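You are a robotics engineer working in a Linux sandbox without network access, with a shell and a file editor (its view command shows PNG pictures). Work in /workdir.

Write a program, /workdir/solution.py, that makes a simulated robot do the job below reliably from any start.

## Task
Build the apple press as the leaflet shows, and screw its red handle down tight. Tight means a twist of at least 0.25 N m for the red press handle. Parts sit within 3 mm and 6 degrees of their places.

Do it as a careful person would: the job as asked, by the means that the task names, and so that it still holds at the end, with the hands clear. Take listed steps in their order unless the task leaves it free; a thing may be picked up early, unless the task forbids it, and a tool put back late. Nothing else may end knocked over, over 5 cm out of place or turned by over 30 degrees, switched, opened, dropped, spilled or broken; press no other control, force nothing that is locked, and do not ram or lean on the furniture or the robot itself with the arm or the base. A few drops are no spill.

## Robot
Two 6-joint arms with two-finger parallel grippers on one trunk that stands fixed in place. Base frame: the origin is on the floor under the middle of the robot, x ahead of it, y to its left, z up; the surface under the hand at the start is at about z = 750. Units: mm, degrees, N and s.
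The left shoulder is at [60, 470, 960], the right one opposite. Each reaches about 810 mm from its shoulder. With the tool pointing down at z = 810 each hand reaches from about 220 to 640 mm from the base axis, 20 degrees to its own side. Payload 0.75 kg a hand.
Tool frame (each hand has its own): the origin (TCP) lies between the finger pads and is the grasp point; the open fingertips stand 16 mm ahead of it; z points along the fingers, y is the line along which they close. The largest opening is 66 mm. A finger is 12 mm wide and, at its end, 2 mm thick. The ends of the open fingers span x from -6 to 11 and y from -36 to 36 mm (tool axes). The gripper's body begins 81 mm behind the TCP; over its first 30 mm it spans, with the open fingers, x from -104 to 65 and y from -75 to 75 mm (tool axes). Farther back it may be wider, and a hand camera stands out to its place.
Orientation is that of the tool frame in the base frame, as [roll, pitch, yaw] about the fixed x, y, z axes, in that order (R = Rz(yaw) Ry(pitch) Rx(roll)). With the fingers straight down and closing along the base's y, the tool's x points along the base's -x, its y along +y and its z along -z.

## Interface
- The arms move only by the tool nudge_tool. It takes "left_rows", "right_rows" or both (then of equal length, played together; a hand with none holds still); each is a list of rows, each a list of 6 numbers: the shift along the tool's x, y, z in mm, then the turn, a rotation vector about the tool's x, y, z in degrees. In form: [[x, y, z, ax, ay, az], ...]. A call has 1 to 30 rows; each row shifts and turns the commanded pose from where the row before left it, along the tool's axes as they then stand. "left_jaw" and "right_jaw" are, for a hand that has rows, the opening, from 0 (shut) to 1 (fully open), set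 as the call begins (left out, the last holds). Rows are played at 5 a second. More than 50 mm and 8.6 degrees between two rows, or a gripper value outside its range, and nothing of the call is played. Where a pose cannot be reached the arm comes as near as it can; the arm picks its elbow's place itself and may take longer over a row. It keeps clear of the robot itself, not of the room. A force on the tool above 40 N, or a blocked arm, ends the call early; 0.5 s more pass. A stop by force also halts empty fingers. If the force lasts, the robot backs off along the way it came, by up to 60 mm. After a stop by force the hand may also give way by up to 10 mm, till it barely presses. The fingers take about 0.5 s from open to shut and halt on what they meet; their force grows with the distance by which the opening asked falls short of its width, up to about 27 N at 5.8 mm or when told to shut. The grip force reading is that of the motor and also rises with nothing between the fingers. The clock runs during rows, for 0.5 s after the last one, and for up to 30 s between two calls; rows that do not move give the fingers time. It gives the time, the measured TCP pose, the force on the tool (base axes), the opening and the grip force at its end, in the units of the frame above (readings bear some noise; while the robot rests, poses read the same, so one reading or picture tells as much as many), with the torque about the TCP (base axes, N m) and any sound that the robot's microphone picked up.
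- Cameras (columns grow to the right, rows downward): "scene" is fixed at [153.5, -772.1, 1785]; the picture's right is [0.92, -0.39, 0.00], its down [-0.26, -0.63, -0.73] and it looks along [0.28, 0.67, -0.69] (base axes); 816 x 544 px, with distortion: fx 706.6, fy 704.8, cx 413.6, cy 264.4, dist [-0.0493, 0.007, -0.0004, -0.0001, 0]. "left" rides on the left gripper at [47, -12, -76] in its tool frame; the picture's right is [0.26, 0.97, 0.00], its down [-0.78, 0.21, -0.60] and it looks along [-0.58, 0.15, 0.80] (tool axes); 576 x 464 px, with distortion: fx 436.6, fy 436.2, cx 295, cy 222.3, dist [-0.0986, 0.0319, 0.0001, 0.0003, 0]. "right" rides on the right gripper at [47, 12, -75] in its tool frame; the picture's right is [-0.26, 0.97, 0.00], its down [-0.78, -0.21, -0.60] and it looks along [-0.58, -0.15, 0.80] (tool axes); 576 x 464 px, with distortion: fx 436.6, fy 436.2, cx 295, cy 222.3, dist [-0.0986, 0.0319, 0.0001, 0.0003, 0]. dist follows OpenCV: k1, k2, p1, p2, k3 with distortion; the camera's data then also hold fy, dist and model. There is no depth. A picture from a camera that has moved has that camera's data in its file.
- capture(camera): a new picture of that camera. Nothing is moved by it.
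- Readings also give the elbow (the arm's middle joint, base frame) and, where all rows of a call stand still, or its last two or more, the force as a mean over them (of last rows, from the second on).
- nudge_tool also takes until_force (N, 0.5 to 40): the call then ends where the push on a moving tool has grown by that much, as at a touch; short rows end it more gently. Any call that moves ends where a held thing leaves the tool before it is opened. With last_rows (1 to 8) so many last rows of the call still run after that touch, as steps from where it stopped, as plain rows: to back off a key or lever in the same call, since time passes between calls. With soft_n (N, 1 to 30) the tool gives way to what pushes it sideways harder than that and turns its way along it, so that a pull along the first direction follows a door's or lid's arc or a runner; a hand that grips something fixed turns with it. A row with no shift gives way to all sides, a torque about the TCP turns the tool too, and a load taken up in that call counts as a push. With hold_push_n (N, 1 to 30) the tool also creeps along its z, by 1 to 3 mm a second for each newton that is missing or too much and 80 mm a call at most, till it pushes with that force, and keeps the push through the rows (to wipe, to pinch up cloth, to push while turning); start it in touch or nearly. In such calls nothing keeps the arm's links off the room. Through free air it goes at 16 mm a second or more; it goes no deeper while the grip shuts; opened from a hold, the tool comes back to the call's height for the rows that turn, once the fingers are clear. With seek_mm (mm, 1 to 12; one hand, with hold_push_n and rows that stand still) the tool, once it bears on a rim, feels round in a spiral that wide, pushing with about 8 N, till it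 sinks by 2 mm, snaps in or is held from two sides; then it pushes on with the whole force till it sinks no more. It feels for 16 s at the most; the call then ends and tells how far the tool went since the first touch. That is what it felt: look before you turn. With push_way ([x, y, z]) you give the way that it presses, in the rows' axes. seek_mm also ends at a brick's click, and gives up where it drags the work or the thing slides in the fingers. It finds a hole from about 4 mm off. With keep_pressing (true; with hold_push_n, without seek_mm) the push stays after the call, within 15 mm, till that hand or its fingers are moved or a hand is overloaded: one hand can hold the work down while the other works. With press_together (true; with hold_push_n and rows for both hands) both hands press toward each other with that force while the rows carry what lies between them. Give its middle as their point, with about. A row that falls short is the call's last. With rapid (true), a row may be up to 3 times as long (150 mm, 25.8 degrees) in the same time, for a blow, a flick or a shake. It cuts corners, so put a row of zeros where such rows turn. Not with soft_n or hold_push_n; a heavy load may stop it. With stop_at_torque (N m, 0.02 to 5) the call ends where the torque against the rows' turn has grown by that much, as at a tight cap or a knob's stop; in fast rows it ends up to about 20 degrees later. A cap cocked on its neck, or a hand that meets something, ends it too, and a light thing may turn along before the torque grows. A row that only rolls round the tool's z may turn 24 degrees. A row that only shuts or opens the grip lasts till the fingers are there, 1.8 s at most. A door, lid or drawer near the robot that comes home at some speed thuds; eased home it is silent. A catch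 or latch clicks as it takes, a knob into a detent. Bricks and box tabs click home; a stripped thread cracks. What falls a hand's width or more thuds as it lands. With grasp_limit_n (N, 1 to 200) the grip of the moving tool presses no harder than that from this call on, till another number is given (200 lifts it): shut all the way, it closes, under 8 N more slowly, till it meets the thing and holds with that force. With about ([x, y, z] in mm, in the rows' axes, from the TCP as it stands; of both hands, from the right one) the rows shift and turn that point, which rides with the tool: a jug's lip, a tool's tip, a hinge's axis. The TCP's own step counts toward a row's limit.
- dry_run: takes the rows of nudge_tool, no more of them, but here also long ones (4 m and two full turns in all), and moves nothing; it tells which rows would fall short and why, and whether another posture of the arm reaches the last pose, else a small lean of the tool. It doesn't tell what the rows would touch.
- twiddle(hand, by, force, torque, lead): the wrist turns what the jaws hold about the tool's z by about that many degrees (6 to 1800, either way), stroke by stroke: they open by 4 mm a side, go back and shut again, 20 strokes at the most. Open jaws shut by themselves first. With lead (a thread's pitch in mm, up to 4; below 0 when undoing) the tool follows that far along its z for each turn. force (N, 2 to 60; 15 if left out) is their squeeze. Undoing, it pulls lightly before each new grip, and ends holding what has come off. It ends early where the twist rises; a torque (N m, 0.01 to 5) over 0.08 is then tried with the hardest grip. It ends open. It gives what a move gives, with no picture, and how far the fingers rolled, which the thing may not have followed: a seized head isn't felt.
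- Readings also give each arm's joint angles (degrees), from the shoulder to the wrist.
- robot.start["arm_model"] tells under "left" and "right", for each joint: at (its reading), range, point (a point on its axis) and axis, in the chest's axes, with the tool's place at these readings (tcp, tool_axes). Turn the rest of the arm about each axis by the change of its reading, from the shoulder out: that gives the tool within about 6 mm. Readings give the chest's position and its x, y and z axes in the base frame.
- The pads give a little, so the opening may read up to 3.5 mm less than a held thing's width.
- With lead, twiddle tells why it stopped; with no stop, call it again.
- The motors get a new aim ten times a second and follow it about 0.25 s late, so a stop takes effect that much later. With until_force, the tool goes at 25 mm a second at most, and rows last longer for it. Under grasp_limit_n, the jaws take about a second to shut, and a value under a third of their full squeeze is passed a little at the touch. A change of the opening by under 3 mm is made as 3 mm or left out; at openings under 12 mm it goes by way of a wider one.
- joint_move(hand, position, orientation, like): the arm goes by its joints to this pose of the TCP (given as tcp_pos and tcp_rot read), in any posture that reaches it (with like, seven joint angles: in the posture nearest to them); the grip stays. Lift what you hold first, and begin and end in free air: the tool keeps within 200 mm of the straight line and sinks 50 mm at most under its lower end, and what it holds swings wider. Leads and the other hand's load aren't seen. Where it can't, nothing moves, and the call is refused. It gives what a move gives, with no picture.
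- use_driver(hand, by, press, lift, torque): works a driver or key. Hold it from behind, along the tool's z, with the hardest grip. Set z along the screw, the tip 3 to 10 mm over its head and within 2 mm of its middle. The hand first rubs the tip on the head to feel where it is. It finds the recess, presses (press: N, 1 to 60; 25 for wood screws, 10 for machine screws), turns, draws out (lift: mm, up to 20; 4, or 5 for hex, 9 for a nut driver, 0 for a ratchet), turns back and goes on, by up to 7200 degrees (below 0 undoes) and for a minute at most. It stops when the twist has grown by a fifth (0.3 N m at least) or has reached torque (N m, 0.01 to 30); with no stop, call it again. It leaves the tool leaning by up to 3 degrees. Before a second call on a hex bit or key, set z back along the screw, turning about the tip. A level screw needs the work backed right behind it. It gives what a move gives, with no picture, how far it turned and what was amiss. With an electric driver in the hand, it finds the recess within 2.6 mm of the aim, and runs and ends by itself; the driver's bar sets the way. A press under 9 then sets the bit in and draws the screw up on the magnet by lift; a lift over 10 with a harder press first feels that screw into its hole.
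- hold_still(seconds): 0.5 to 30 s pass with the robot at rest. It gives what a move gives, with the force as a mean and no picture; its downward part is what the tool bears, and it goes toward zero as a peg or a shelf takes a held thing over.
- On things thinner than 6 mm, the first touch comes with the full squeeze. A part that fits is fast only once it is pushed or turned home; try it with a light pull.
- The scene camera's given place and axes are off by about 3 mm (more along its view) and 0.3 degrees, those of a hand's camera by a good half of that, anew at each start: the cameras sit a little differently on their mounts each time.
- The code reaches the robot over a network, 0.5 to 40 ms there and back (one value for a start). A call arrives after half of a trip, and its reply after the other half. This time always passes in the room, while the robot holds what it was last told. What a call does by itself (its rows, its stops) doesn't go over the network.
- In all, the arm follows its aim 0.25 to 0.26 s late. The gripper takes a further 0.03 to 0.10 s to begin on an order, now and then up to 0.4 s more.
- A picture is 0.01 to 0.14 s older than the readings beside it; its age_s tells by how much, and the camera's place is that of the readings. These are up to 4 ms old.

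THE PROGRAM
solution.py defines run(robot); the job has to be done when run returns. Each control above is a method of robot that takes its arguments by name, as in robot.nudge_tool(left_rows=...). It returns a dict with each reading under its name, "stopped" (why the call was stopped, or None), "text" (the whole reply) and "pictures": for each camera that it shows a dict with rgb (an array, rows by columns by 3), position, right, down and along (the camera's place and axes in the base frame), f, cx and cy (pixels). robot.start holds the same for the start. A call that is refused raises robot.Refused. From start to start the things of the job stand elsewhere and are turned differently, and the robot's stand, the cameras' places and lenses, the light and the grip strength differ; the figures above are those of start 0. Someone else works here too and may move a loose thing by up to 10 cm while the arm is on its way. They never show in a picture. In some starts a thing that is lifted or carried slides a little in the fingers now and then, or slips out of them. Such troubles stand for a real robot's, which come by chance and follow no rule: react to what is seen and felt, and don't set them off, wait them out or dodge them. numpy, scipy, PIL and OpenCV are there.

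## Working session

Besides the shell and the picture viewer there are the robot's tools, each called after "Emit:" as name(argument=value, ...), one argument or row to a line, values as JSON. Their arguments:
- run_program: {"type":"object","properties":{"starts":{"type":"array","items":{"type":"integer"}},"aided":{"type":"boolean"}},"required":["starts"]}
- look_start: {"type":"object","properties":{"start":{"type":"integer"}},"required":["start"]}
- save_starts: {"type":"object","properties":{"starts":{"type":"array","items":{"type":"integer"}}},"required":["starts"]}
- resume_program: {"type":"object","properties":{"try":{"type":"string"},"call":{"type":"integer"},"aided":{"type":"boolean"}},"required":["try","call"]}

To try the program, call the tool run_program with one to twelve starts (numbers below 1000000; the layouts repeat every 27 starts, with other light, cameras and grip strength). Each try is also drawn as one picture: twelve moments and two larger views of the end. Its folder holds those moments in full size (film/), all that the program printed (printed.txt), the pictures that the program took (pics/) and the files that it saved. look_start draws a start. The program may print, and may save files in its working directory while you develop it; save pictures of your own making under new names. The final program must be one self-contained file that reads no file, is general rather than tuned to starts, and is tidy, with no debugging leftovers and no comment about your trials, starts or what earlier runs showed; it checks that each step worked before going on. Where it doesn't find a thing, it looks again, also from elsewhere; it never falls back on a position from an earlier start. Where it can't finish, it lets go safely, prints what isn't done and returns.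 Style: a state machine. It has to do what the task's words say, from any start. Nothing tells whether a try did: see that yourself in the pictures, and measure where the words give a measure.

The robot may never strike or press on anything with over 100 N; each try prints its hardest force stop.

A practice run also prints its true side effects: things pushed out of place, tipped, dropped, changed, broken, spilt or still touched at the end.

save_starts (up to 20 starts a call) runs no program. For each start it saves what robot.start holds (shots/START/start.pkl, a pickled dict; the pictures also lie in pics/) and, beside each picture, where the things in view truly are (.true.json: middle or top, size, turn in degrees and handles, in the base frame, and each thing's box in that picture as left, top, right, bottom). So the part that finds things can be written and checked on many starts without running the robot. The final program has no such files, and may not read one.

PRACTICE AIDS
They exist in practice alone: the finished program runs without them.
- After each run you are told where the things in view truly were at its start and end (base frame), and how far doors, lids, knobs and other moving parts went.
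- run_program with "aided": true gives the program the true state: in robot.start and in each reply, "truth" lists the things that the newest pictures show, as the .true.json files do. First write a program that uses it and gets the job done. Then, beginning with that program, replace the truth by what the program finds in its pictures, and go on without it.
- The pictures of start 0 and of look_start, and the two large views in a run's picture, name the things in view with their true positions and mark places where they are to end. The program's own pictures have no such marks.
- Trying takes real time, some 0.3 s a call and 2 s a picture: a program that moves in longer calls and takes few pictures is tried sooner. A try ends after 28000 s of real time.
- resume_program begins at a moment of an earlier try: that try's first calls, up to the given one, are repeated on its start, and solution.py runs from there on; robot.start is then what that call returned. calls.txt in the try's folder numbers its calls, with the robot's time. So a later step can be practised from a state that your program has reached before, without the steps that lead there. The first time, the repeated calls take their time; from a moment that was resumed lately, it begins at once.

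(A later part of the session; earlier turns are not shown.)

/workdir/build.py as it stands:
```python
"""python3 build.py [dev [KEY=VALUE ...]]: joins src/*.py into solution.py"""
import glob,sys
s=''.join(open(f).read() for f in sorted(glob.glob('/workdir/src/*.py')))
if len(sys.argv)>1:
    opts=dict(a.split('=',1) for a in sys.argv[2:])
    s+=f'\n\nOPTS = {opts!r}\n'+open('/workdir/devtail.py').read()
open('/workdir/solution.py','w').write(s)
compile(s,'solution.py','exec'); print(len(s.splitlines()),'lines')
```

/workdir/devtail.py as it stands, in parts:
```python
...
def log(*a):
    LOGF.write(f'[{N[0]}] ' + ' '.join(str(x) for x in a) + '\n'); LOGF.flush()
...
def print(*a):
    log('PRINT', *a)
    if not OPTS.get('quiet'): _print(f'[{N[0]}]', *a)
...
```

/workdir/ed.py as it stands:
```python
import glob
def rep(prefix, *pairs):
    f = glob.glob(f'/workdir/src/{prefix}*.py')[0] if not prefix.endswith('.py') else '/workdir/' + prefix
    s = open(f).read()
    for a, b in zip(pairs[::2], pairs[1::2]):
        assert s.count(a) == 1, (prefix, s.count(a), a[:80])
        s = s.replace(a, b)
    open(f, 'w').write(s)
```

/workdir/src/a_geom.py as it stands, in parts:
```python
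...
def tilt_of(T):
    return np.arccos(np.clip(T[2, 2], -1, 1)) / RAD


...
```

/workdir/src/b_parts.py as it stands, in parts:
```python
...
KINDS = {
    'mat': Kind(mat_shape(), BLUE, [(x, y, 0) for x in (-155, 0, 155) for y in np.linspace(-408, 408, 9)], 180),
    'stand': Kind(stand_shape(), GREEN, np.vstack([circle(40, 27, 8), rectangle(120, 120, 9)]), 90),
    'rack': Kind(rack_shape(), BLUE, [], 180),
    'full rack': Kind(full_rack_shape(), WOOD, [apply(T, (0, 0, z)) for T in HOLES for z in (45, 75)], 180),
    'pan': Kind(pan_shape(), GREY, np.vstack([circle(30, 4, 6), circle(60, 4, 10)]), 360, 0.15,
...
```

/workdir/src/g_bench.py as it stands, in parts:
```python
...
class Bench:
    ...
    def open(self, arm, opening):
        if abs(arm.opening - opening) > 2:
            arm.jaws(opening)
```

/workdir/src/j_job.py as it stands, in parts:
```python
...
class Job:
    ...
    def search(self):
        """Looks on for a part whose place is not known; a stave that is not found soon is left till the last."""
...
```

View /workdir/runs/026_start79/film.png

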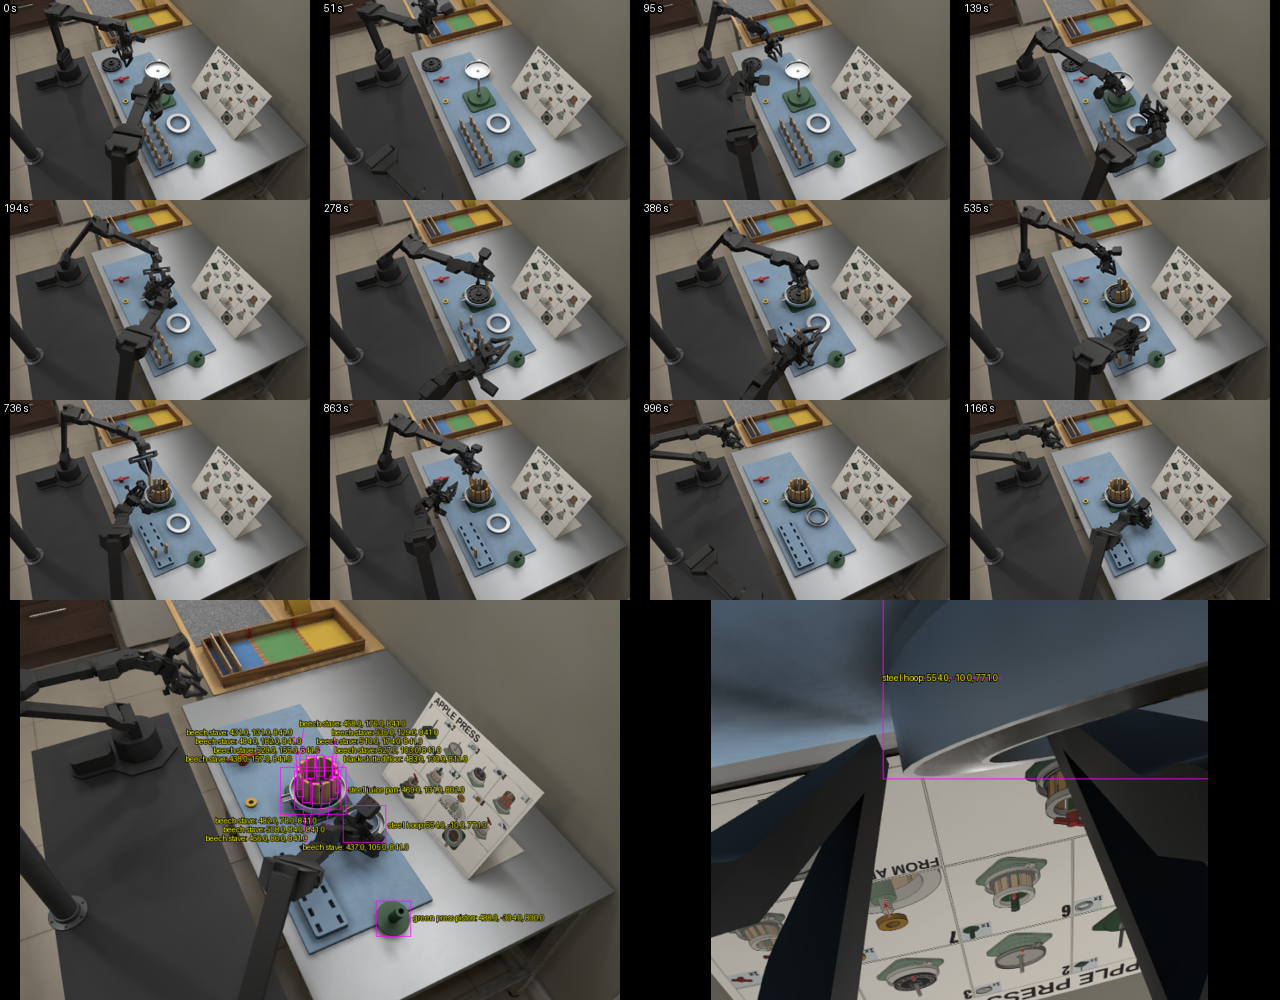

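```bash
cd /workdir && python3 - <<'E'
import glob,re,collections
d=collections.defaultdict(list)
for f in glob.glob('runs/02[3-6]*/log.txt'):
    m=None
    for l in open(f):
        a=re.search(r'move (\w+) (\w+) at .* w([\d.]+) lean (\d+)',l)
        if a: m=a.groups()
        j=re.search(r'jaws \w 0.0 -> ([\d.]+)',l)
        if j and m:
            d[(m[1],float(m[2]),int(m[3]))].append(float(j.group(1))); m=None
for k in sorted(d):
    v=sorted(d[k])
    if k[0] in('hoop','pan','floor','piston','washer','handle'): print(k,len(v),v if len(v)<7 else (v[0],v[len(v)//2],v[-1]))
E
```

```text
('floor', 34.8, 46) 30 (35.0, 35.3, 35.5)
('floor', 34.8, 52) 1 [35.2]
('handle', 12.0, 90) 2 [11.2, 11.2]
('handle', 28.8, 0) 6 [28.3, 28.3, 28.3, 28.4, 28.4, 28.5]
('handle', 28.8, 12) 12 (28.3, 28.5, 28.6)
('handle', 28.8, 22) 2 [28.4, 28.6]
('hoop', 20.0, 0) 5 [17.4, 17.8, 18.0, 18.2, 18.4]
('hoop', 20.0, 12) 8 (17.8, 17.9, 18.4)
('hoop', 20.0, 22) 5 [17.8, 17.8, 17.9, 18.1, 18.6]
('hoop', 20.0, 32) 4 [18.2, 18.2, 18.5, 18.7]
('hoop', 21.0, 32) 5 [17.8, 17.9, 18.2, 18.3, 18.4]
('hoop', 21.0, 42) 1 [18.9]
('hoop', 22.0, 42) 8 (18.2, 18.7, 19.0)
('hoop', 25.0, 126) 8 (19.6, 19.8, 20.0)
('pan', 4.0, 0) 5 [3.0, 3.1, 3.2, 3.2, 3.3]
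('pan', 5.0, 32) 12 (2.4, 3.1, 3.4)
('pan', 5.0, 42) 7 (3.1, 3.2, 3.5)
('pan', 6.0, 52) 11 (2.4, 2.6, 2.9)
('piston', 25.7, 0) 14 (24.8, 25.2, 25.7)
('piston', 25.7, 12) 14 (24.8, 25.4, 25.7)
('piston', 25.7, 22) 8 (24.9, 25.1, 25.7)
('piston', 25.7, 32) 3 [25.0, 25.2, 25.7]
('piston', 25.7, 42) 1 [25.6]
('piston', 25.7, 52) 2 [25.5, 25.7]
('piston', 25.7, 62) 2 [25.0, 25.5]
('washer', 32.0, 0) 4 [30.1, 30.2, 30.9, 30.9]
('washer', 32.0, 12) 9 (30.2, 30.4, 31.0)
('washer', 32.0, 22) 5 [30.0, 30.5, 30.7, 30.7, 31.1]
('washer', 32.0, 32) 3 [30.2, 30.3, 30.8]
```

```bash
cd /workdir && python3 - <<'E'
exec(open('/workdir/off.py').read())
for n in ('pan','hoop'):
    k=KINDS[n]
    print(n,sorted({(round(180-tilt_of(h.T)),h.width) for h in list(k.holds)+k.spare}))
E
```

```text
pan [(0, 4), (12, 4), (22, 4), (22, 5), (32, 5), (42, 5), (52, 5), (52, 6), (62, 5), (62, 7)]
hoop [(0, 20), (12, 20), (22, 20), (32, 20), (32, 21), (42, 21), (42, 22), (52, 21), (52, 24), (54, 22), (54, 25), (62, 24), (62, 31), (64, 24), (64, 36), (116, 24), (116, 36), (126, 22), (126, 25)]
```

```bash
cd /workdir && PYTHONPATH=/workdir python3 - <<'E'
from ed import rep
rep('b_', '''width=round(r - chord)))''','''width=round(r - (2 * bore + chord) / 3)))''',
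 '''Holds on a round wall; the inner finger spans a chord of it.''','''Holds on a round wall; the inner finger spans a chord of it, till its pad gives.''')
E
python3 - <<'E'
exec(open('/workdir/off.py').read())
for n in ('pan','hoop'):
    k=KINDS[n]
    print(n,sorted({(round(180-tilt_of(h.T)),h.width) for h in list(k.holds)+k.spare}))
E
cd /workdir && python3 build.py dev resume=025_start79:679 stop=15 troubles=10 calls=900
```

```text
pan [(0, 4), (12, 4), (22, 4), (32, 4), (42, 4), (52, 4), (62, 4), (62, 5)]
hoop [(0, 19), (12, 19), (22, 19), (32, 19), (42, 19), (42, 20), (52, 20), (54, 20), (54, 21), (62, 20), (62, 23), (64, 21), (64, 24), (116, 21), (116, 24), (126, 20), (126, 21)]
2687 lines
```

Emit:
resume_program(
  try="025_start79",
  call=679,
)

```text
start 79: the program ran to its end; ended at 1118 s after 78 calls; force stops 0; side effects: none; picture: runs/027_start79/film.png
truly, at the start (base frame, mm): steel juice pan middle [581.0, 358.0, 772.0], turned 150.0 degrees; black slotted floor middle [325.0, 526.0, 777.0], turned -33.0 degrees; beech stave middle [313.0, -22.0, 807.0], turned 0.0 degrees; beech stave middle [313.0, -67.0, 807.0], turned 0.0 degrees; beech stave middle [313.0, -112.0, 807.0], turned 0.0 degrees; beech stave middle [313.0, -157.0, 807.0], turned 0.0 degrees; beech stave middle [313.0, -202.0, 807.0], turned 0.0 degrees; beech stave middle [313.0, -247.0, 807.0], turned 0.0 degrees; beech stave middle [368.0, -22.0, 807.0], turned 0.0 degrees; beech stave middle [368.0, -67.0, 807.0], turned 0.0 degrees; beech stave middle [368.0, -112.0, 807.0], turned 0.0 degrees; beech stave middle [368.0, -157.0, 807.0], turned 0.0 degrees; beech stave middle [368.0, -202.0, 807.0], turned 0.0 degrees; beech stave middle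 [368.0, -247.0, 807.0], turned 0.0 degrees; steel hoop middle [502.0, -74.0, 771.0], turned 180.0 degrees; green press piston middle [488.0, -304.0, 801.0], turned -167.0 degrees
truly, at the end (base frame, mm): steel juice pan middle [469.0, 131.0, 802.0], turned -92.0 degrees; black slotted floor middle [483.0, 130.0, 811.0], turned -1.0 degrees; beech stave middle [482.0, 78.0, 841.0], turned 89.0 degrees; beech stave middle [527.0, 103.0, 841.0], turned -31.0 degrees; beech stave middle [528.0, 155.0, 841.0], turned 29.0 degrees; beech stave middle [510.0, 174.0, 841.0], turned 59.0 degrees; beech stave middle [484.0, 182.0, 841.0], turned 90.0 degrees; beech stave middle [508.0, 84.0, 841.0], turned 119.0 degrees; beech stave middle [456.0, 85.0, 841.0], turned 59.0 degrees; beech stave middle [431.0, 131.0, 841.0], turned -1.0 degrees; beech stave middle [458.0, 175.0, 841.0], turned -61.0 degrees; beech stave middle [437.0, 105.0, 841.0], turned 29.0 degrees; steel hoop middle [482.0, 129.0, 879.0], turned -173.0 degrees; green press piston middle [488.0, -304.0, 800.0], turned -167.0 degrees; brass thrust washer middle [302.0, 193.0, 766.0], turned 4.0 degrees; red press handle middle [335.0, 360.0, 777.0], turned 173.0 degrees
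seated 15 troubles 3 real 273 cpu 32
```

```bash
cd /workdir; grep -v "see " runs/027_start79/log.txt | grep -v swing | cut -c1-170 | head -90
```

```text
[679] == inspect seated 14 t 995.9
[683]   found r hoop n250 s0.79 [516.3 -34.2 762. ] yaw 9.2 tilt 0.1
[683] == found seated 14 t 1003.7
[683] == plan seated 14 t 1003.7
[683]   move right hoop at [516. -34. 781.] w21 lean 126 merit 4.0 final False rest 90 to [463. -56. 761.] [ 49.  49.  86.  88. -31. -61.] [33. 44. 77. 41. 64. 72.]
[683] == approach seated 14 t 1003.7
[687] == grasp seated 14 t 1011.2
[688]   jaws r 41.0 -> 40.9
[689]   glide r miss [-1.9  3.5 -1.4] [0.1 0.2 0.6]  F [-1 -2  2] w40.9
[690]   glide r miss [-1.2  2.   0.8] [-0.1  0.   0.2]  F [ 2  2 -2] w40.9
[691]   glide r miss [ 0.6 -0.4 -0.4] [-0.1 -0.2  0.2]  F [-3 -3  0] w40.9
[692]   jaws r 0.0 -> 20.0
[693]   glide r miss [ 0.4 -0.6  1.4] [-0.3 -0.1  0.1]  F [ 4  3 -6] w19.4
[693] == carry seated 14 t 1019.4
[693]   NO LANE
[693]   NO LANE
[696] REFUSED joint_move it found no way there; nothing moved
[697] REFUSED joint_move it found no way there; nothing moved
[699] REFUSED joint_move it found no way there; nothing moved
[701] == post seated 14 t 1028.0
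[702] == align seated 14 t 1031.0
[704]   shifted hoop [ 6.6 -1.3  0.2 -0.6  4.   7.1]
[704] == redirect seated 14 t 1032.0
[704]   onward final False rest 90 to [463. -56. 761.]
[704] == carry seated 14 t 1032.0
[704]   follow r hoop n1 from [429. -91. 842.] to [425. -91. 840.] zmax 840 xmin 425
[705] == post seated 14 t 1033.7
[707] == align seated 14 t 1038.4
[709] == lower seated 14 t 1039.4
[710]   glide r miss [-1.5  0.3 -0.1] [0.2 0.1 0.1]  F [0 0 0] w19.1
[711]   glide r miss [-0.7 -0.1 -1.5] [-0.   0.2  0.2]  F [-3 -2  0] w19.1
[712]   glide r miss [-0.8 -0.7  0.2] [ 0.1 -0.8  1.6] push3 F [-3 -3  9] w19.1
[712]   height 0.9
[712] == release seated 14 t 1043.2
[713]   glide r miss [-0.5 -0.2  0.2] [-0.   0.1  0.2]  F [ 0  1 -2] w19.1
[714]   jaws r 25.5 -> 25.1
[715]   glide r miss [-1.  -1.9 -2.5] [-0.7 -0.2  0.6]  F [ 4  3 -2] w25.1
[715] == check seated 14 t 1047.8
[717]   placed [-0.8  1.8 -0.3 -0.   0.2  3.6]
[717] == plan seated 14 t 1048.8
[717]   move left hoop at [466. -67. 823.] w20 lean 54 merit 6.5 final True rest 0 to [481. 130. 870.] [-58.  49.  66.   1.  29.  -2.] [-57.  49.  63.  47.  98.  57.]
[717]   cpu 19
[717] == approach seated 14 t 1048.8
[723] == grasp seated 14 t 1075.4
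[724]   jaws l 40.0 -> 40.0
[725]   glide l miss [-0.1 -1.2 -0.5] [ 0.1 -0.2 -0.1]  F [-3  6  0] w40.0
[726]   glide l miss [ 0.6 -0.3  0.3] [ 0.1 -0.1  0.1]  F [-3  6  1] w40.0
[727]   jaws l 0.0 -> 19.8
[728]   glide l miss [ 1.8 -0.2  0.9] [-0.  -0.2 -0.1]  F [ 0  0 -5] w19.1
[728] == carry seated 14 t 1082.5
[728]   follow l hoop n10 from [416. -81. 863.] to [435. 153. 972.] zmax 989 xmin 415
[729] == post seated 14 t 1087.8
[732]   jaws r 66.0 -> 66.0
[732] == align seated 14 t 1093.0
[734]   shifted hoop [ 7.2  0.  -2.   0.1 -7.7  4. ]
[734] == redirect seated 14 t 1094.0
[734]   onward final True rest 0 to [481. 130. 870.]
[734] == carry seated 14 t 1094.0
[734]   follow l hoop n1 from [437. 154. 977.] to [434. 152. 975.] zmax 975 xmin 434
[735] == post seated 14 t 1095.8
[736] == align seated 14 t 1099.2
[739]   glide l miss [ 0.4  1.2 -2.4] [ 0.4  0.2 -0.2]  F [-4  5 -2] w19.1
[739] == lower seated 14 t 1101.7
[740]   glide l miss [ 0.5  0.7 -1.3] [ 0.4  0.3 -0.3]  F [ 1 -1  1] w19.1
[741]   glide l miss [-0.1  0.1 -1.3] [ 0.1  0.  -0.1]  F [ 0 -2  0] w19.1
[742]   glide l miss [-0.1  0.   1.6] [ 0.  -0.1  0.1]  F [ 0 -1  0] w19.1
[744]   height 28.4
[744] == lower seated 14 t 1106.5
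[745]   glide l miss [-0.6 -0.2  0.5] [-0.1  0.1 -0.1]  F [ 1 -1  0] w19.1
[746]   glide l miss [-0.9  0.4  0.4] [-0.  0.  0.]  F [ 0 -1  0] w19.1
[747]   glide l miss [-0.8 -0.7  0.4] [-0.3 -0.1  0.5] push3 F [-1  2 13] w19.1
[749]   height 0.7
[749] == release seated 14 t 1111.6
[750]   glide l miss [ 0.2 -0.2  0.6] [-0.  0. -0.]  F [-2  4 -2] w19.1
[751]   jaws l 25.3 -> 25.1
[752]   glide l miss [-2.3 -1.8 -3.8] [-0.8  1.1  0.3]  F [-3  5  0] w25.1
[752] == check seated 14 t 1116.5
[754]   placed [-0.4 -0.1  0.5  0.1 -0.1 -0. ]
```

View /workdir/runs/027_start79/film.png

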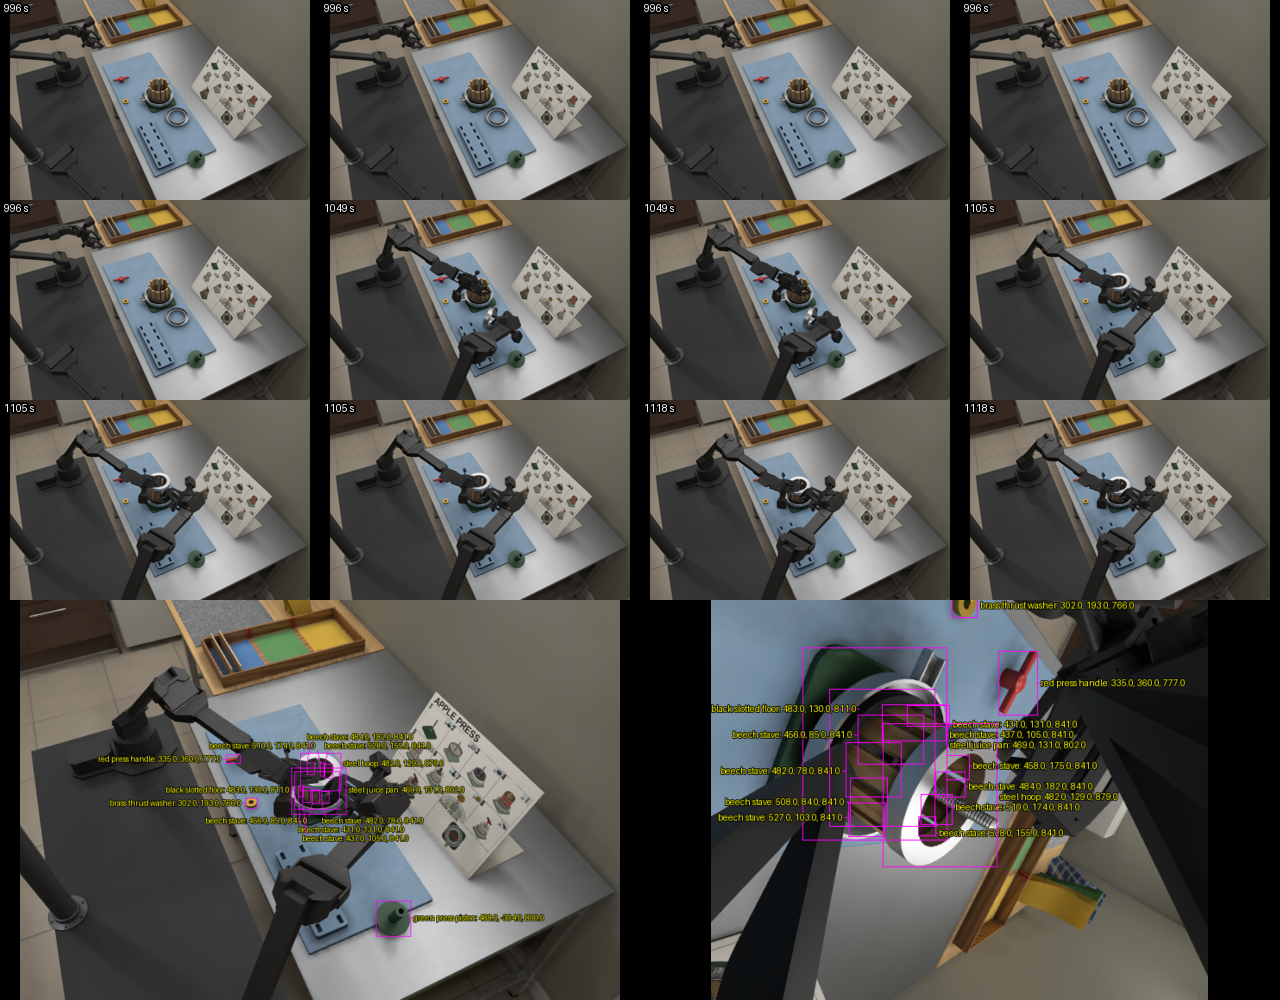

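```bash
cd /workdir && tar czf bak/src_$(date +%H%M).tgz src devtail.py && python3 build.py dev troubles=30 quiet=1 calls=1400
```

```text
2687 lines
```

Emit:
run_program(
  starts=[91,92,93,94,95,96,97,98,99,100,101,102],
)

```text
start 91: the program ran to its end; ended at 1484 s after 947 calls; force stops 0; side effects: none; picture: runs/028_start91/film.png
truly, at the start (base frame, mm): steel juice pan middle [625.0, 400.0, 772.0], turned 70.0 degrees; black slotted floor middle [394.0, 570.0, 777.0], turned -15.0 degrees; beech stave middle [363.0, 27.0, 807.0], turned 0.0 degrees; beech stave middle [363.0, -18.0, 807.0], turned 0.0 degrees; beech stave middle [363.0, -63.0, 807.0], turned 0.0 degrees; beech stave middle [363.0, -108.0, 807.0], turned 0.0 degrees; beech stave middle [363.0, -153.0, 807.0], turned 0.0 degrees; beech stave middle [363.0, -198.0, 807.0], turned 0.0 degrees; beech stave middle [418.0, 27.0, 807.0], turned 0.0 degrees; beech stave middle [418.0, -18.0, 807.0], turned 0.0 degrees; beech stave middle [418.0, -63.0, 807.0], turned 0.0 degrees; beech stave middle [418.0, -108.0, 807.0], turned 0.0 degrees; beech stave middle [418.0, -153.0, 807.0], turned 0.0 degrees; beech stave middle [418.0, -198.0, 807.0], turned 0.0 degrees; steel hoop middle [554.0, -31.0, 771.0], turned -54.0 degrees; green press piston middle [605.0, -202.0, 803.0], turned -117.0 degrees
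truly, at the end (base frame, mm): steel juice pan middle [520.0, 180.0, 802.0], turned -90.0 degrees; black slotted floor middle [534.0, 180.0, 811.0], turned -90.0 degrees; beech stave middle [534.0, 128.0, 841.0], turned 90.0 degrees; beech stave middle [560.0, 135.0, 841.0], turned 120.0 degrees; beech stave middle [578.0, 206.0, 841.0], turned 30.0 degrees; beech stave middle [559.0, 225.0, 841.0], turned 60.0 degrees; beech stave middle [533.0, 232.0, 841.0], turned 90.0 degrees; beech stave middle [508.0, 225.0, 841.0], turned 120.0 degrees; beech stave middle [579.0, 155.0, 841.0], turned -30.0 degrees; beech stave middle [585.0, 180.0, 841.0], turned 0.0 degrees; beech stave middle [508.0, 135.0, 841.0], turned 60.0 degrees; beech stave middle [489.0, 154.0, 841.0], turned 30.0 degrees; beech stave middle [489.0, 206.0, 841.0], turned -30.0 degrees; beech stave middle [482.0, 180.0, 841.0], turned 0.0 degrees; steel hoop middle [534.0, 179.0, 879.0], turned -52.0 degrees; green press piston middle [533.0, 179.0, 867.0], turned -59.0 degrees
seated 18 troubles 1 real 2928 cpu 144

start 92: the program ran to its end; ended at 1654 s after 1096 calls; force stops 0; side effects: none; picture: runs/028_start92/film.png
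truly, at the start (base frame, mm): steel juice pan middle [617.0, 315.0, 772.0], turned -166.0 degrees; black slotted floor middle [371.0, 439.0, 777.0], turned -7.0 degrees; beech stave middle [363.0, -72.0, 807.0], turned 0.0 degrees; beech stave middle [363.0, -117.0, 807.0], turned 0.0 degrees; beech stave middle [363.0, -162.0, 807.0], turned 0.0 degrees; beech stave middle [363.0, -207.0, 807.0], turned 0.0 degrees; beech stave middle [363.0, -252.0, 807.0], turned 0.0 degrees; beech stave middle [363.0, -297.0, 807.0], turned 0.0 degrees; beech stave middle [418.0, -72.0, 807.0], turned 0.0 degrees; beech stave middle [418.0, -117.0, 807.0], turned 0.0 degrees; beech stave middle [418.0, -162.0, 807.0], turned 0.0 degrees; beech stave middle [418.0, -207.0, 807.0], turned 0.0 degrees; beech stave middle [418.0, -252.0, 807.0], turned 0.0 degrees; beech stave middle [418.0, -297.0, 807.0], turned 0.0 degrees; steel hoop middle [519.0, -96.0, 771.0], turned -161.0 degrees; green press piston middle [531.0, -313.0, 803.0], turned -30.0 degrees
truly, at the end (base frame, mm): steel juice pan middle [519.0, 80.0, 802.0], turned -89.0 degrees; black slotted floor middle [533.0, 80.0, 811.0], turned 0.0 degrees; beech stave middle [578.0, 54.0, 841.0], turned -30.0 degrees; beech stave middle [533.0, 28.0, 841.0], turned 90.0 degrees; beech stave middle [585.0, 80.0, 841.0], turned 0.0 degrees; beech stave middle [508.0, 125.0, 841.0], turned 120.0 degrees; beech stave middle [533.0, 132.0, 841.0], turned 90.0 degrees; beech stave middle [559.0, 125.0, 841.0], turned 60.0 degrees; beech stave middle [559.0, 35.0, 841.0], turned -60.0 degrees; beech stave middle [578.0, 106.0, 841.0], turned 30.0 degrees; beech stave middle [489.0, 106.0, 841.0], turned -30.0 degrees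; beech stave middle [481.0, 80.0, 841.0], turned 0.0 degrees; beech stave middle [488.0, 54.0, 841.0], turned 30.0 degrees; beech stave middle [507.0, 35.0, 841.0], turned 60.0 degrees; steel hoop middle [534.0, 80.0, 879.0], turned -99.0 degrees; green press piston middle [533.0, 80.0, 867.0], turned 18.0 degrees
seated 18 troubles 2 real 3172 cpu 176

start 93: the program ran to its end; ended at 1435 s after 917 calls; force stops 0; side effects: none; picture: runs/028_start93/film.png
truly, at the start (base frame, mm): steel juice pan middle [494.0, 380.0, 772.0], turned -90.0 degrees; black slotted floor middle [451.0, 554.0, 777.0], turned 77.0 degrees; beech stave middle [313.0, 27.0, 807.0], turned 0.0 degrees; beech stave middle [313.0, -18.0, 807.0], turned 0.0 degrees; beech stave middle [313.0, -63.0, 807.0], turned 0.0 degrees; beech stave middle [313.0, -108.0, 807.0], turned 0.0 degrees; beech stave middle [313.0, -153.0, 807.0], turned 0.0 degrees; beech stave middle [313.0, -198.0, 807.0], turned 0.0 degrees; beech stave middle [368.0, 27.0, 807.0], turned 0.0 degrees; beech stave middle [368.0, -18.0, 807.0], turned 0.0 degrees; beech stave middle [368.0, -63.0, 807.0], turned 0.0 degrees; beech stave middle [368.0, -108.0, 807.0], turned 0.0 degrees; beech stave middle [368.0, -153.0, 807.0], turned 0.0 degrees; beech stave middle [368.0, -198.0, 807.0], turned 0.0 degrees; steel hoop middle [470.0, 4.0, 771.0], turned 175.0 degrees; green press piston middle [482.0, -185.0, 803.0], turned 162.0 degrees
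truly, at the end (base frame, mm): steel juice pan middle [469.0, 180.0, 802.0], turned -92.0 degrees; black slotted floor middle [483.0, 180.0, 811.0], turned 0.0 degrees; beech stave middle [528.0, 154.0, 841.0], turned -30.0 degrees; beech stave middle [535.0, 180.0, 841.0], turned 0.0 degrees; beech stave middle [528.0, 206.0, 841.0], turned 30.0 degrees; beech stave middle [457.0, 135.0, 841.0], turned 60.0 degrees; beech stave middle [438.0, 154.0, 841.0], turned 30.0 degrees; beech stave middle [438.0, 206.0, 841.0], turned -30.0 degrees; beech stave middle [483.0, 128.0, 841.0], turned 90.0 degrees; beech stave middle [509.0, 135.0, 841.0], turned 120.0 degrees; beech stave middle [509.0, 225.0, 841.0], turned 60.0 degrees; beech stave middle [483.0, 232.0, 841.0], turned 90.0 degrees; beech stave middle [431.0, 180.0, 841.0], turned 0.0 degrees; beech stave middle [457.0, 225.0, 841.0], turned 120.0 degrees; steel hoop middle [483.0, 179.0, 879.0], turned 162.0 degrees; green press piston middle [482.0, 180.0, 867.0], turned -134.0 degrees
seated 18 troubles 1 real 2797 cpu 153

start 94: the program ran to its end; ended at 1468 s after 950 calls; force stops 0; side effects: none; picture: runs/028_start94/film.png
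truly, at the start (base frame, mm): steel juice pan middle [572.0, 349.0, 772.0], turned -94.0 degrees; black slotted floor middle [384.0, 536.0, 777.0], turned -164.0 degrees; beech stave middle [313.0, -22.0, 807.0], turned 0.0 degrees; beech stave middle [313.0, -67.0, 807.0], turned 0.0 degrees; beech stave middle [313.0, -112.0, 807.0], turned 0.0 degrees; beech stave middle [313.0, -157.0, 807.0], turned 0.0 degrees; beech stave middle [313.0, -202.0, 807.0], turned 0.0 degrees; beech stave middle [313.0, -247.0, 807.0], turned 0.0 degrees; beech stave middle [368.0, -22.0, 807.0], turned 0.0 degrees; beech stave middle [368.0, -67.0, 807.0], turned 0.0 degrees; beech stave middle [368.0, -112.0, 807.0], turned 0.0 degrees; beech stave middle [368.0, -157.0, 807.0], turned 0.0 degrees; beech stave middle [368.0, -202.0, 807.0], turned 0.0 degrees; beech stave middle [368.0, -247.0, 807.0], turned 0.0 degrees; steel hoop middle [551.0, -55.0, 771.0], turned -90.0 degrees; green press piston middle [503.0, -313.0, 799.0], turned 57.0 degrees
truly, at the end (base frame, mm): steel juice pan middle [469.0, 130.0, 802.0], turned -90.0 degrees; black slotted floor middle [483.0, 130.0, 811.0], turned 179.0 degrees; beech stave middle [529.0, 156.0, 841.0], turned 29.0 degrees; beech stave middle [482.0, 78.0, 841.0], turned 90.0 degrees; beech stave middle [535.0, 129.0, 841.0], turned -1.0 degrees; beech stave middle [510.0, 175.0, 841.0], turned 59.0 degrees; beech stave middle [528.0, 103.0, 841.0], turned -31.0 degrees; beech stave middle [508.0, 85.0, 841.0], turned 119.0 degrees; beech stave middle [456.0, 85.0, 841.0], turned 59.0 degrees; beech stave middle [457.0, 175.0, 841.0], turned 119.0 degrees; beech stave middle [438.0, 105.0, 841.0], turned 29.0 degrees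; steel hoop middle [483.0, 129.0, 879.0], turned -61.0 degrees; green press piston middle [483.0, 130.0, 867.0], turned 160.0 degrees; brass thrust washer middle [483.0, 130.0, 912.0], turned -145.0 degrees; red press handle middle [483.0, 130.0, 932.0], turned -31.0 degrees
seated 18 troubles 0 real 2872 cpu 163

start 95: the program ran to its end; ended at 1005 s after 706 calls; force stops 0; side effects: none; picture: runs/028_start95/film.png
truly, at the start (base frame, mm): steel juice pan middle [544.0, 380.0, 772.0], turned -90.0 degrees; black slotted floor middle [442.0, 570.0, 777.0], turned -77.0 degrees; beech stave middle [363.0, 27.0, 807.0], turned 0.0 degrees; beech stave middle [363.0, -18.0, 807.0], turned 0.0 degrees; beech stave middle [363.0, -63.0, 807.0], turned 0.0 degrees; beech stave middle [363.0, -108.0, 807.0], turned 0.0 degrees; beech stave middle [363.0, -153.0, 807.0], turned 0.0 degrees; beech stave middle [363.0, -198.0, 807.0], turned 0.0 degrees; beech stave middle [418.0, 27.0, 807.0], turned 0.0 degrees; beech stave middle [418.0, -18.0, 807.0], turned 0.0 degrees; beech stave middle [418.0, -63.0, 807.0], turned 0.0 degrees; beech stave middle [418.0, -108.0, 807.0], turned 0.0 degrees; beech stave middle [418.0, -153.0, 807.0], turned 0.0 degrees; beech stave middle [418.0, -198.0, 807.0], turned 0.0 degrees; steel hoop middle [568.0, 0.0, 771.0], turned -90.0 degrees; green press piston middle [527.0, -157.0, 803.0], turned -76.0 degrees
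truly, at the end (base frame, mm): steel juice pan middle [513.0, 185.0, 802.0], turned -93.0 degrees; black slotted floor middle [554.0, 150.0, 863.0], turned -125.0 degrees; beech stave middle [363.0, 27.0, 807.0], turned 0.0 degrees; beech stave middle [363.0, -63.0, 807.0], turned 0.0 degrees; beech stave middle [363.0, -108.0, 807.0], turned 0.0 degrees; beech stave middle [363.0, -153.0, 807.0], turned 0.0 degrees; beech stave middle [363.0, -198.0, 807.0], turned 0.0 degrees; beech stave middle [418.0, 27.0, 807.0], turned 0.0 degrees; beech stave middle [418.0, -18.0, 807.0], turned 0.0 degrees; beech stave middle [418.0, -63.0, 807.0], turned 0.0 degrees; beech stave middle [418.0, -108.0, 807.0], turned 0.0 degrees; beech stave middle [418.0, -153.0, 807.0], turned 0.0 degrees; beech stave middle [418.0, -198.0, 807.0], turned 0.0 degrees; steel hoop middle [568.0, 0.0, 771.0], turned -90.0 degrees; green press piston middle [527.0, -157.0, 803.0], turned -76.0 degrees; brass thrust washer middle [338.0, 161.0, 766.0], turned -109.0 degrees
seated 1 troubles 19 real 2027 cpu 197

start 96: the program ran to its end; ended at 1703 s after 1134 calls; force stops 0; side effects: none; picture: runs/028_start96/film.png
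truly, at the start (base frame, mm): steel juice pan middle [708.0, 339.0, 772.0], turned 85.0 degrees; black slotted floor middle [430.0, 561.0, 775.0], turned -107.0 degrees; beech stave middle [413.0, -23.0, 807.0], turned 0.0 degrees; beech stave middle [413.0, -68.0, 807.0], turned 0.0 degrees; beech stave middle [413.0, -113.0, 807.0], turned 0.0 degrees; beech stave middle [413.0, -158.0, 807.0], turned 0.0 degrees; beech stave middle [413.0, -203.0, 807.0], turned 0.0 degrees; beech stave middle [413.0, -248.0, 807.0], turned 0.0 degrees; beech stave middle [468.0, -23.0, 807.0], turned 0.0 degrees; beech stave middle [468.0, -68.0, 807.0], turned 0.0 degrees; beech stave middle [468.0, -113.0, 807.0], turned 0.0 degrees; beech stave middle [468.0, -158.0, 807.0], turned 0.0 degrees; beech stave middle [468.0, -203.0, 807.0], turned 0.0 degrees; beech stave middle [468.0, -248.0, 807.0], turned 0.0 degrees; steel hoop middle [630.0, -119.0, 771.0], turned -118.0 degrees; green press piston middle [587.0, -277.0, 803.0], turned -108.0 degrees
truly, at the end (base frame, mm): steel juice pan middle [569.0, 130.0, 802.0], turned -91.0 degrees; black slotted floor middle [583.0, 130.0, 811.0], turned 178.0 degrees; beech stave middle [608.0, 85.0, 841.0], turned -62.0 degrees; beech stave middle [635.0, 129.0, 841.0], turned -2.0 degrees; beech stave middle [582.0, 78.0, 841.0], turned 88.0 degrees; beech stave middle [559.0, 176.0, 841.0], turned 118.0 degrees; beech stave middle [585.0, 182.0, 841.0], turned 88.0 degrees; beech stave middle [610.0, 174.0, 841.0], turned 58.0 degrees; beech stave middle [627.0, 103.0, 841.0], turned -32.0 degrees; beech stave middle [629.0, 155.0, 841.0], turned 28.0 degrees; beech stave middle [539.0, 158.0, 841.0], turned -32.0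 degrees; beech stave middle [531.0, 132.0, 841.0], turned -2.0 degrees; beech stave middle [538.0, 106.0, 841.0], turned 28.0 degrees; beech stave middle [556.0, 86.0, 841.0], turned 58.0 degrees; steel hoop middle [583.0, 129.0, 879.0], turned -83.0 degrees; green press piston middle [583.0, 130.0, 867.0], turned -58.0 degrees
seated 18 troubles 3 real 3295 cpu 182

start 97: the program ran to its end; ended at 1680 s after 1118 calls; force stops 0; side effects: none; picture: runs/028_start97/film.png
truly, at the start (base frame, mm): steel juice pan middle [544.0, 280.0, 772.0], turned -90.0 degrees; black slotted floor middle [388.0, 492.0, 777.0], turned -126.0 degrees; beech stave middle [363.0, -73.0, 807.0], turned 0.0 degrees; beech stave middle [363.0, -118.0, 807.0], turned 0.0 degrees; beech stave middle [363.0, -163.0, 807.0], turned 0.0 degrees; beech stave middle [363.0, -208.0, 807.0], turned 0.0 degrees; beech stave middle [363.0, -253.0, 807.0], turned 0.0 degrees; beech stave middle [363.0, -298.0, 807.0], turned 0.0 degrees; beech stave middle [418.0, -73.0, 807.0], turned 0.0 degrees; beech stave middle [418.0, -118.0, 807.0], turned 0.0 degrees; beech stave middle [418.0, -163.0, 807.0], turned 0.0 degrees; beech stave middle [418.0, -208.0, 807.0], turned 0.0 degrees; beech stave middle [418.0, -253.0, 807.0], turned 0.0 degrees; beech stave middle [418.0, -298.0, 807.0], turned 0.0 degrees; steel hoop middle [515.0, -91.0, 771.0], turned -76.0 degrees; green press piston middle [566.0, -338.0, 803.0], turned -27.0 degrees
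truly, at the end (base frame, mm): steel juice pan middle [519.0, 80.0, 802.0], turned -91.0 degrees; black slotted floor middle [533.0, 80.0, 811.0], turned -180.0 degrees; beech stave middle [578.0, 55.0, 841.0], turned -30.0 degrees; beech stave middle [585.0, 81.0, 841.0], turned 0.0 degrees; beech stave middle [578.0, 106.0, 841.0], turned 30.0 degrees; beech stave middle [506.0, 125.0, 841.0], turned 120.0 degrees; beech stave middle [532.0, 132.0, 841.0], turned 90.0 degrees; beech stave middle [558.0, 125.0, 841.0], turned 60.0 degrees; beech stave middle [559.0, 35.0, 841.0], turned -60.0 degrees; beech stave middle [533.0, 28.0, 841.0], turned 90.0 degrees; beech stave middle [488.0, 106.0, 841.0], turned -30.0 degrees; beech stave middle [481.0, 80.0, 841.0], turned 0.0 degrees; beech stave middle [488.0, 54.0, 841.0], turned 30.0 degrees; beech stave middle [507.0, 35.0, 841.0], turned 60.0 degrees; steel hoop middle [533.0, 79.0, 879.0], turned -51.0 degrees; green press piston middle [533.0, 80.0, 867.0], turned 4.0 degrees
seated 18 troubles 3 real 3227 cpu 167

start 98: the program ran to its end; ended at 1678 s after 1098 calls; force stops 0; side effects: none; picture: runs/028_start98/film.png
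truly, at the start (base frame, mm): steel juice pan middle [650.0, 328.0, 772.0], turned 150.0 degrees; beech stave middle [363.0, -72.0, 807.0], turned 0.0 degrees; beech stave middle [363.0, -117.0, 807.0], turned 0.0 degrees; beech stave middle [363.0, -162.0, 807.0], turned 0.0 degrees; beech stave middle [363.0, -207.0, 807.0], turned 0.0 degrees; beech stave middle [363.0, -252.0, 807.0], turned 0.0 degrees; beech stave middle [363.0, -297.0, 807.0], turned 0.0 degrees; beech stave middle [418.0, -72.0, 807.0], turned 0.0 degrees; beech stave middle [418.0, -117.0, 807.0], turned 0.0 degrees; beech stave middle [418.0, -162.0, 807.0], turned 0.0 degrees; beech stave middle [418.0, -207.0, 807.0], turned 0.0 degrees; beech stave middle [418.0, -252.0, 807.0], turned 0.0 degrees; beech stave middle [418.0, -297.0, 807.0], turned 0.0 degrees; steel hoop middle [568.0, -100.0, 771.0], turned -90.0 degrees; green press piston middle [524.0, -296.0, 803.0], turned 76.0 degrees; brass thrust washer middle [312.0, 99.0, 763.0], turned -103.0 degrees
truly, at the end (base frame, mm): steel juice pan middle [519.0, 80.0, 802.0], turned -90.0 degrees; black slotted floor middle [533.0, 81.0, 811.0], turned 0.0 degrees; beech stave middle [578.0, 54.0, 841.0], turned -30.0 degrees; beech stave middle [585.0, 81.0, 841.0], turned 0.0 degrees; beech stave middle [578.0, 106.0, 841.0], turned 30.0 degrees; beech stave middle [533.0, 133.0, 841.0], turned 90.0 degrees; beech stave middle [559.0, 125.0, 841.0], turned 60.0 degrees; beech stave middle [559.0, 35.0, 841.0], turned -60.0 degrees; beech stave middle [533.0, 29.0, 841.0], turned 90.0 degrees; beech stave middle [488.0, 107.0, 841.0], turned -30.0 degrees; beech stave middle [481.0, 81.0, 841.0], turned 0.0 degrees;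 beech stave middle [488.0, 55.0, 841.0], turned 30.0 degrees; beech stave middle [507.0, 36.0, 841.0], turned 60.0 degrees; steel hoop middle [533.0, 80.0, 879.0], turned -30.0 degrees; green press piston middle [534.0, 80.0, 867.0], turned 108.0 degrees; brass thrust washer middle [533.0, 80.0, 912.0], turned -34.0 degrees
seated 18 troubles 1 real 3164 cpu 198

start 99: the program ran to its end; ended at 1484 s after 977 calls; force stops 0; side effects: none; picture: runs/028_start99/film.png
truly, at the start (base frame, mm): steel juice pan middle [586.0, 351.0, 772.0], turned -77.0 degrees; black slotted floor middle [363.0, 475.0, 777.0], turned -90.0 degrees; beech stave middle [313.0, -23.0, 807.0], turned 0.0 degrees; beech stave middle [313.0, -68.0, 807.0], turned 0.0 degrees; beech stave middle [313.0, -113.0, 807.0], turned 0.0 degrees; beech stave middle [313.0, -158.0, 807.0], turned 0.0 degrees; beech stave middle [313.0, -203.0, 807.0], turned 0.0 degrees; beech stave middle [313.0, -248.0, 807.0], turned 0.0 degrees; beech stave middle [368.0, -23.0, 807.0], turned 0.0 degrees; beech stave middle [368.0, -68.0, 807.0], turned 0.0 degrees; beech stave middle [368.0, -113.0, 807.0], turned 0.0 degrees; beech stave middle [368.0, -158.0, 807.0], turned 0.0 degrees; beech stave middle [368.0, -203.0, 807.0], turned 0.0 degrees; beech stave middle [368.0, -248.0, 807.0], turned 0.0 degrees; steel hoop middle [484.0, -65.0, 771.0], turned -173.0 degrees; green press piston middle [544.0, -241.0, 803.0], turned 178.0 degrees
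truly, at the end (base frame, mm): steel juice pan middle [469.0, 130.0, 802.0], turned -90.0 degrees; black slotted floor middle [483.0, 130.0, 811.0], turned -90.0 degrees; beech stave middle [528.0, 156.0, 841.0], turned 30.0 degrees; beech stave middle [528.0, 104.0, 841.0], turned -30.0 degrees; beech stave middle [483.0, 78.0, 841.0], turned 90.0 degrees; beech stave middle [509.0, 175.0, 841.0], turned 60.0 degrees; beech stave middle [438.0, 156.0, 841.0], turned -30.0 degrees; beech stave middle [483.0, 182.0, 841.0], turned 90.0 degrees; beech stave middle [535.0, 130.0, 841.0], turned 0.0 degrees; beech stave middle [457.0, 85.0, 841.0], turned 60.0 degrees; beech stave middle [431.0, 130.0, 841.0], turned 0.0 degrees; beech stave middle [457.0, 175.0, 841.0], turned 120.0 degrees; beech stave middle [438.0, 104.0, 841.0], turned 30.0 degrees; steel hoop middle [483.0, 130.0, 879.0], turned 175.0 degrees; green press piston middle [483.0, 131.0, 867.0], turned -107.0 degrees; brass thrust washer middle [483.0, 130.0, 912.0], turned -15.0 degrees
seated 18 troubles 1 real 2891 cpu 155

start 100: the program ran to its end; ended at 1521 s after 1004 calls; force stops 0; side effects: none; picture: runs/028_start100/film.png
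truly, at the start (base frame, mm): steel juice pan middle [544.0, 380.0, 772.0], turned -90.0 degrees; black slotted floor middle [355.0, 385.0, 777.0], turned -177.0 degrees; beech stave middle [363.0, 27.0, 807.0], turned 0.0 degrees; beech stave middle [363.0, -18.0, 807.0], turned 0.0 degrees; beech stave middle [363.0, -63.0, 807.0], turned 0.0 degrees; beech stave middle [363.0, -108.0, 807.0], turned 0.0 degrees; beech stave middle [363.0, -153.0, 807.0], turned 0.0 degrees; beech stave middle [363.0, -198.0, 807.0], turned 0.0 degrees; beech stave middle [418.0, 27.0, 807.0], turned 0.0 degrees; beech stave middle [418.0, -18.0, 807.0], turned 0.0 degrees; beech stave middle [418.0, -63.0, 807.0], turned 0.0 degrees; beech stave middle [418.0, -108.0, 807.0], turned 0.0 degrees; beech stave middle [418.0, -153.0, 807.0], turned 0.0 degrees; beech stave middle [418.0, -198.0, 807.0], turned 0.0 degrees; steel hoop middle [581.0, -62.0, 771.0], turned -4.0 degrees; green press piston middle [537.0, -212.0, 803.0], turned -76.0 degrees
truly, at the end (base frame, mm): steel juice pan middle [519.0, 180.0, 802.0], turned -90.0 degrees; black slotted floor middle [533.0, 180.0, 811.0], turned 179.0 degrees; beech stave middle [578.0, 206.0, 841.0], turned 29.0 degrees; beech stave middle [585.0, 180.0, 841.0], turned -1.0 degrees; beech stave middle [532.0, 128.0, 841.0], turned 90.0 degrees; beech stave middle [507.0, 136.0, 841.0], turned 60.0 degrees; beech stave middle [533.0, 232.0, 841.0], turned 89.0 degrees; beech stave middle [507.0, 226.0, 841.0], turned 120.0 degrees; beech stave middle [578.0, 154.0, 841.0], turned -31.0 degrees; beech stave middle [559.0, 135.0, 841.0], turned 119.0 degrees; beech stave middle [559.0, 225.0, 841.0], turned 59.0 degrees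; beech stave middle [488.0, 207.0, 841.0], turned -31.0 degrees; beech stave middle [481.0, 181.0, 841.0], turned -1.0 degrees; steel hoop middle [533.0, 180.0, 879.0], turned 27.0 degrees; green press piston middle [533.0, 180.0, 867.0], turned 0.0 degrees; brass thrust washer middle [533.0, 181.0, 912.0], turned 30.0 degrees
seated 18 troubles 1 real 2985 cpu 160

start 101: the program ran to its end; ended at 1501 s after 976 calls; force stops 0; side effects: none; picture: runs/028_start101/film.png
truly, at the start (base frame, mm): steel juice pan middle [544.0, 330.0, 772.0], turned -90.0 degrees; black slotted floor middle [361.0, 521.0, 777.0], turned -94.0 degrees; beech stave middle [363.0, -22.0, 807.0], turned 0.0 degrees; beech stave middle [363.0, -67.0, 807.0], turned 0.0 degrees; beech stave middle [363.0, -112.0, 807.0], turned 0.0 degrees; beech stave middle [363.0, -157.0, 807.0], turned 0.0 degrees; beech stave middle [363.0, -202.0, 807.0], turned 0.0 degrees; beech stave middle [363.0, -247.0, 807.0], turned 0.0 degrees; beech stave middle [418.0, -22.0, 807.0], turned 0.0 degrees; beech stave middle [418.0, -67.0, 807.0], turned 0.0 degrees; beech stave middle [418.0, -112.0, 807.0], turned 0.0 degrees; beech stave middle [418.0, -157.0, 807.0], turned 0.0 degrees; beech stave middle [418.0, -202.0, 807.0], turned 0.0 degrees; beech stave middle [418.0, -247.0, 807.0], turned 0.0 degrees; steel hoop middle [556.0, -63.0, 771.0], turned -68.0 degrees; green press piston middle [606.0, -262.0, 803.0], turned -150.0 degrees
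truly, at the end (base frame, mm): steel juice pan middle [519.0, 131.0, 802.0], turned -91.0 degrees; black slotted floor middle [533.0, 131.0, 811.0], turned 180.0 degrees; beech stave middle [578.0, 105.0, 841.0], turned -30.0 degrees; beech stave middle [533.0, 79.0, 841.0], turned 90.0 degrees; beech stave middle [585.0, 131.0, 841.0], turned 0.0 degrees; beech stave middle [488.0, 105.0, 841.0], turned 30.0 degrees; beech stave middle [508.0, 175.0, 841.0], turned 120.0 degrees; beech stave middle [533.0, 183.0, 841.0], turned 90.0 degrees; beech stave middle [559.0, 86.0, 841.0], turned -60.0 degrees; beech stave middle [578.0, 157.0, 841.0], turned 30.0 degrees; beech stave middle [507.0, 86.0, 841.0], turned 60.0 degrees; beech stave middle [482.0, 131.0, 841.0], turned 0.0 degrees; beech stave middle [559.0, 176.0, 841.0], turned 60.0 degrees; steel hoop middle [534.0, 131.0, 879.0], turned -34.0 degrees; green press piston middle [533.0, 130.0, 867.0], turned -79.0 degrees; brass thrust washer middle [533.0, 131.0, 912.0], turned -103.0 degrees
seated 18 troubles 1 real 2936 cpu 148

start 102: the program ran to its end; ended at 1756 s after 1139 calls; force stops 0; side effects: none; picture: runs/028_start102/film.png
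truly, at the start (base frame, mm): steel juice pan middle [689.0, 358.0, 772.0], turned 81.0 degrees; black slotted floor middle [463.0, 475.0, 777.0], turned -90.0 degrees; beech stave middle [413.0, -22.0, 807.0], turned 0.0 degrees; beech stave middle [413.0, -67.0, 807.0], turned 0.0 degrees; beech stave middle [413.0, -112.0, 807.0], turned 0.0 degrees; beech stave middle [413.0, -157.0, 807.0], turned 0.0 degrees; beech stave middle [413.0, -202.0, 807.0], turned 0.0 degrees; beech stave middle [413.0, -247.0, 807.0], turned 0.0 degrees; beech stave middle [468.0, -22.0, 807.0], turned 0.0 degrees; beech stave middle [468.0, -67.0, 807.0], turned 0.0 degrees; beech stave middle [468.0, -112.0, 807.0], turned 0.0 degrees; beech stave middle [468.0, -157.0, 807.0], turned 0.0 degrees; beech stave middle [468.0, -202.0, 807.0], turned 0.0 degrees; beech stave middle [468.0, -247.0, 807.0], turned 0.0 degrees; steel hoop middle [587.0, -38.0, 771.0], turned -80.0 degrees; green press piston middle [630.0, -263.0, 803.0], turned -109.0 degrees
truly, at the end (base frame, mm): steel juice pan middle [570.0, 130.0, 802.0], turned -89.0 degrees; black slotted floor middle [583.0, 130.0, 811.0], turned -91.0 degrees; beech stave middle [636.0, 130.0, 841.0], turned -1.0 degrees; beech stave middle [583.0, 78.0, 841.0], turned 89.0 degrees; beech stave middle [558.0, 176.0, 841.0], turned 119.0 degrees; beech stave middle [584.0, 182.0, 841.0], turned 89.0 degrees; beech stave middle [610.0, 175.0, 841.0], turned 59.0 degrees; beech stave middle [628.0, 104.0, 841.0], turned -31.0 degrees; beech stave middle [629.0, 156.0, 841.0], turned 29.0 degrees; beech stave middle [539.0, 157.0, 841.0], turned -31.0 degrees; beech stave middle [532.0, 131.0, 841.0], turned -1.0 degrees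; beech stave middle [538.0, 105.0, 841.0], turned 29.0 degrees; beech stave middle [557.0, 86.0, 841.0], turned 59.0 degrees; steel hoop middle [583.0, 130.0, 879.0], turned -9.0 degrees; green press piston middle [584.0, 130.0, 867.0], turned -63.0 degrees; brass thrust washer middle [583.0, 130.0, 912.0], turned 23.0 degrees
seated 18 troubles 2 real 3253 cpu 198
```

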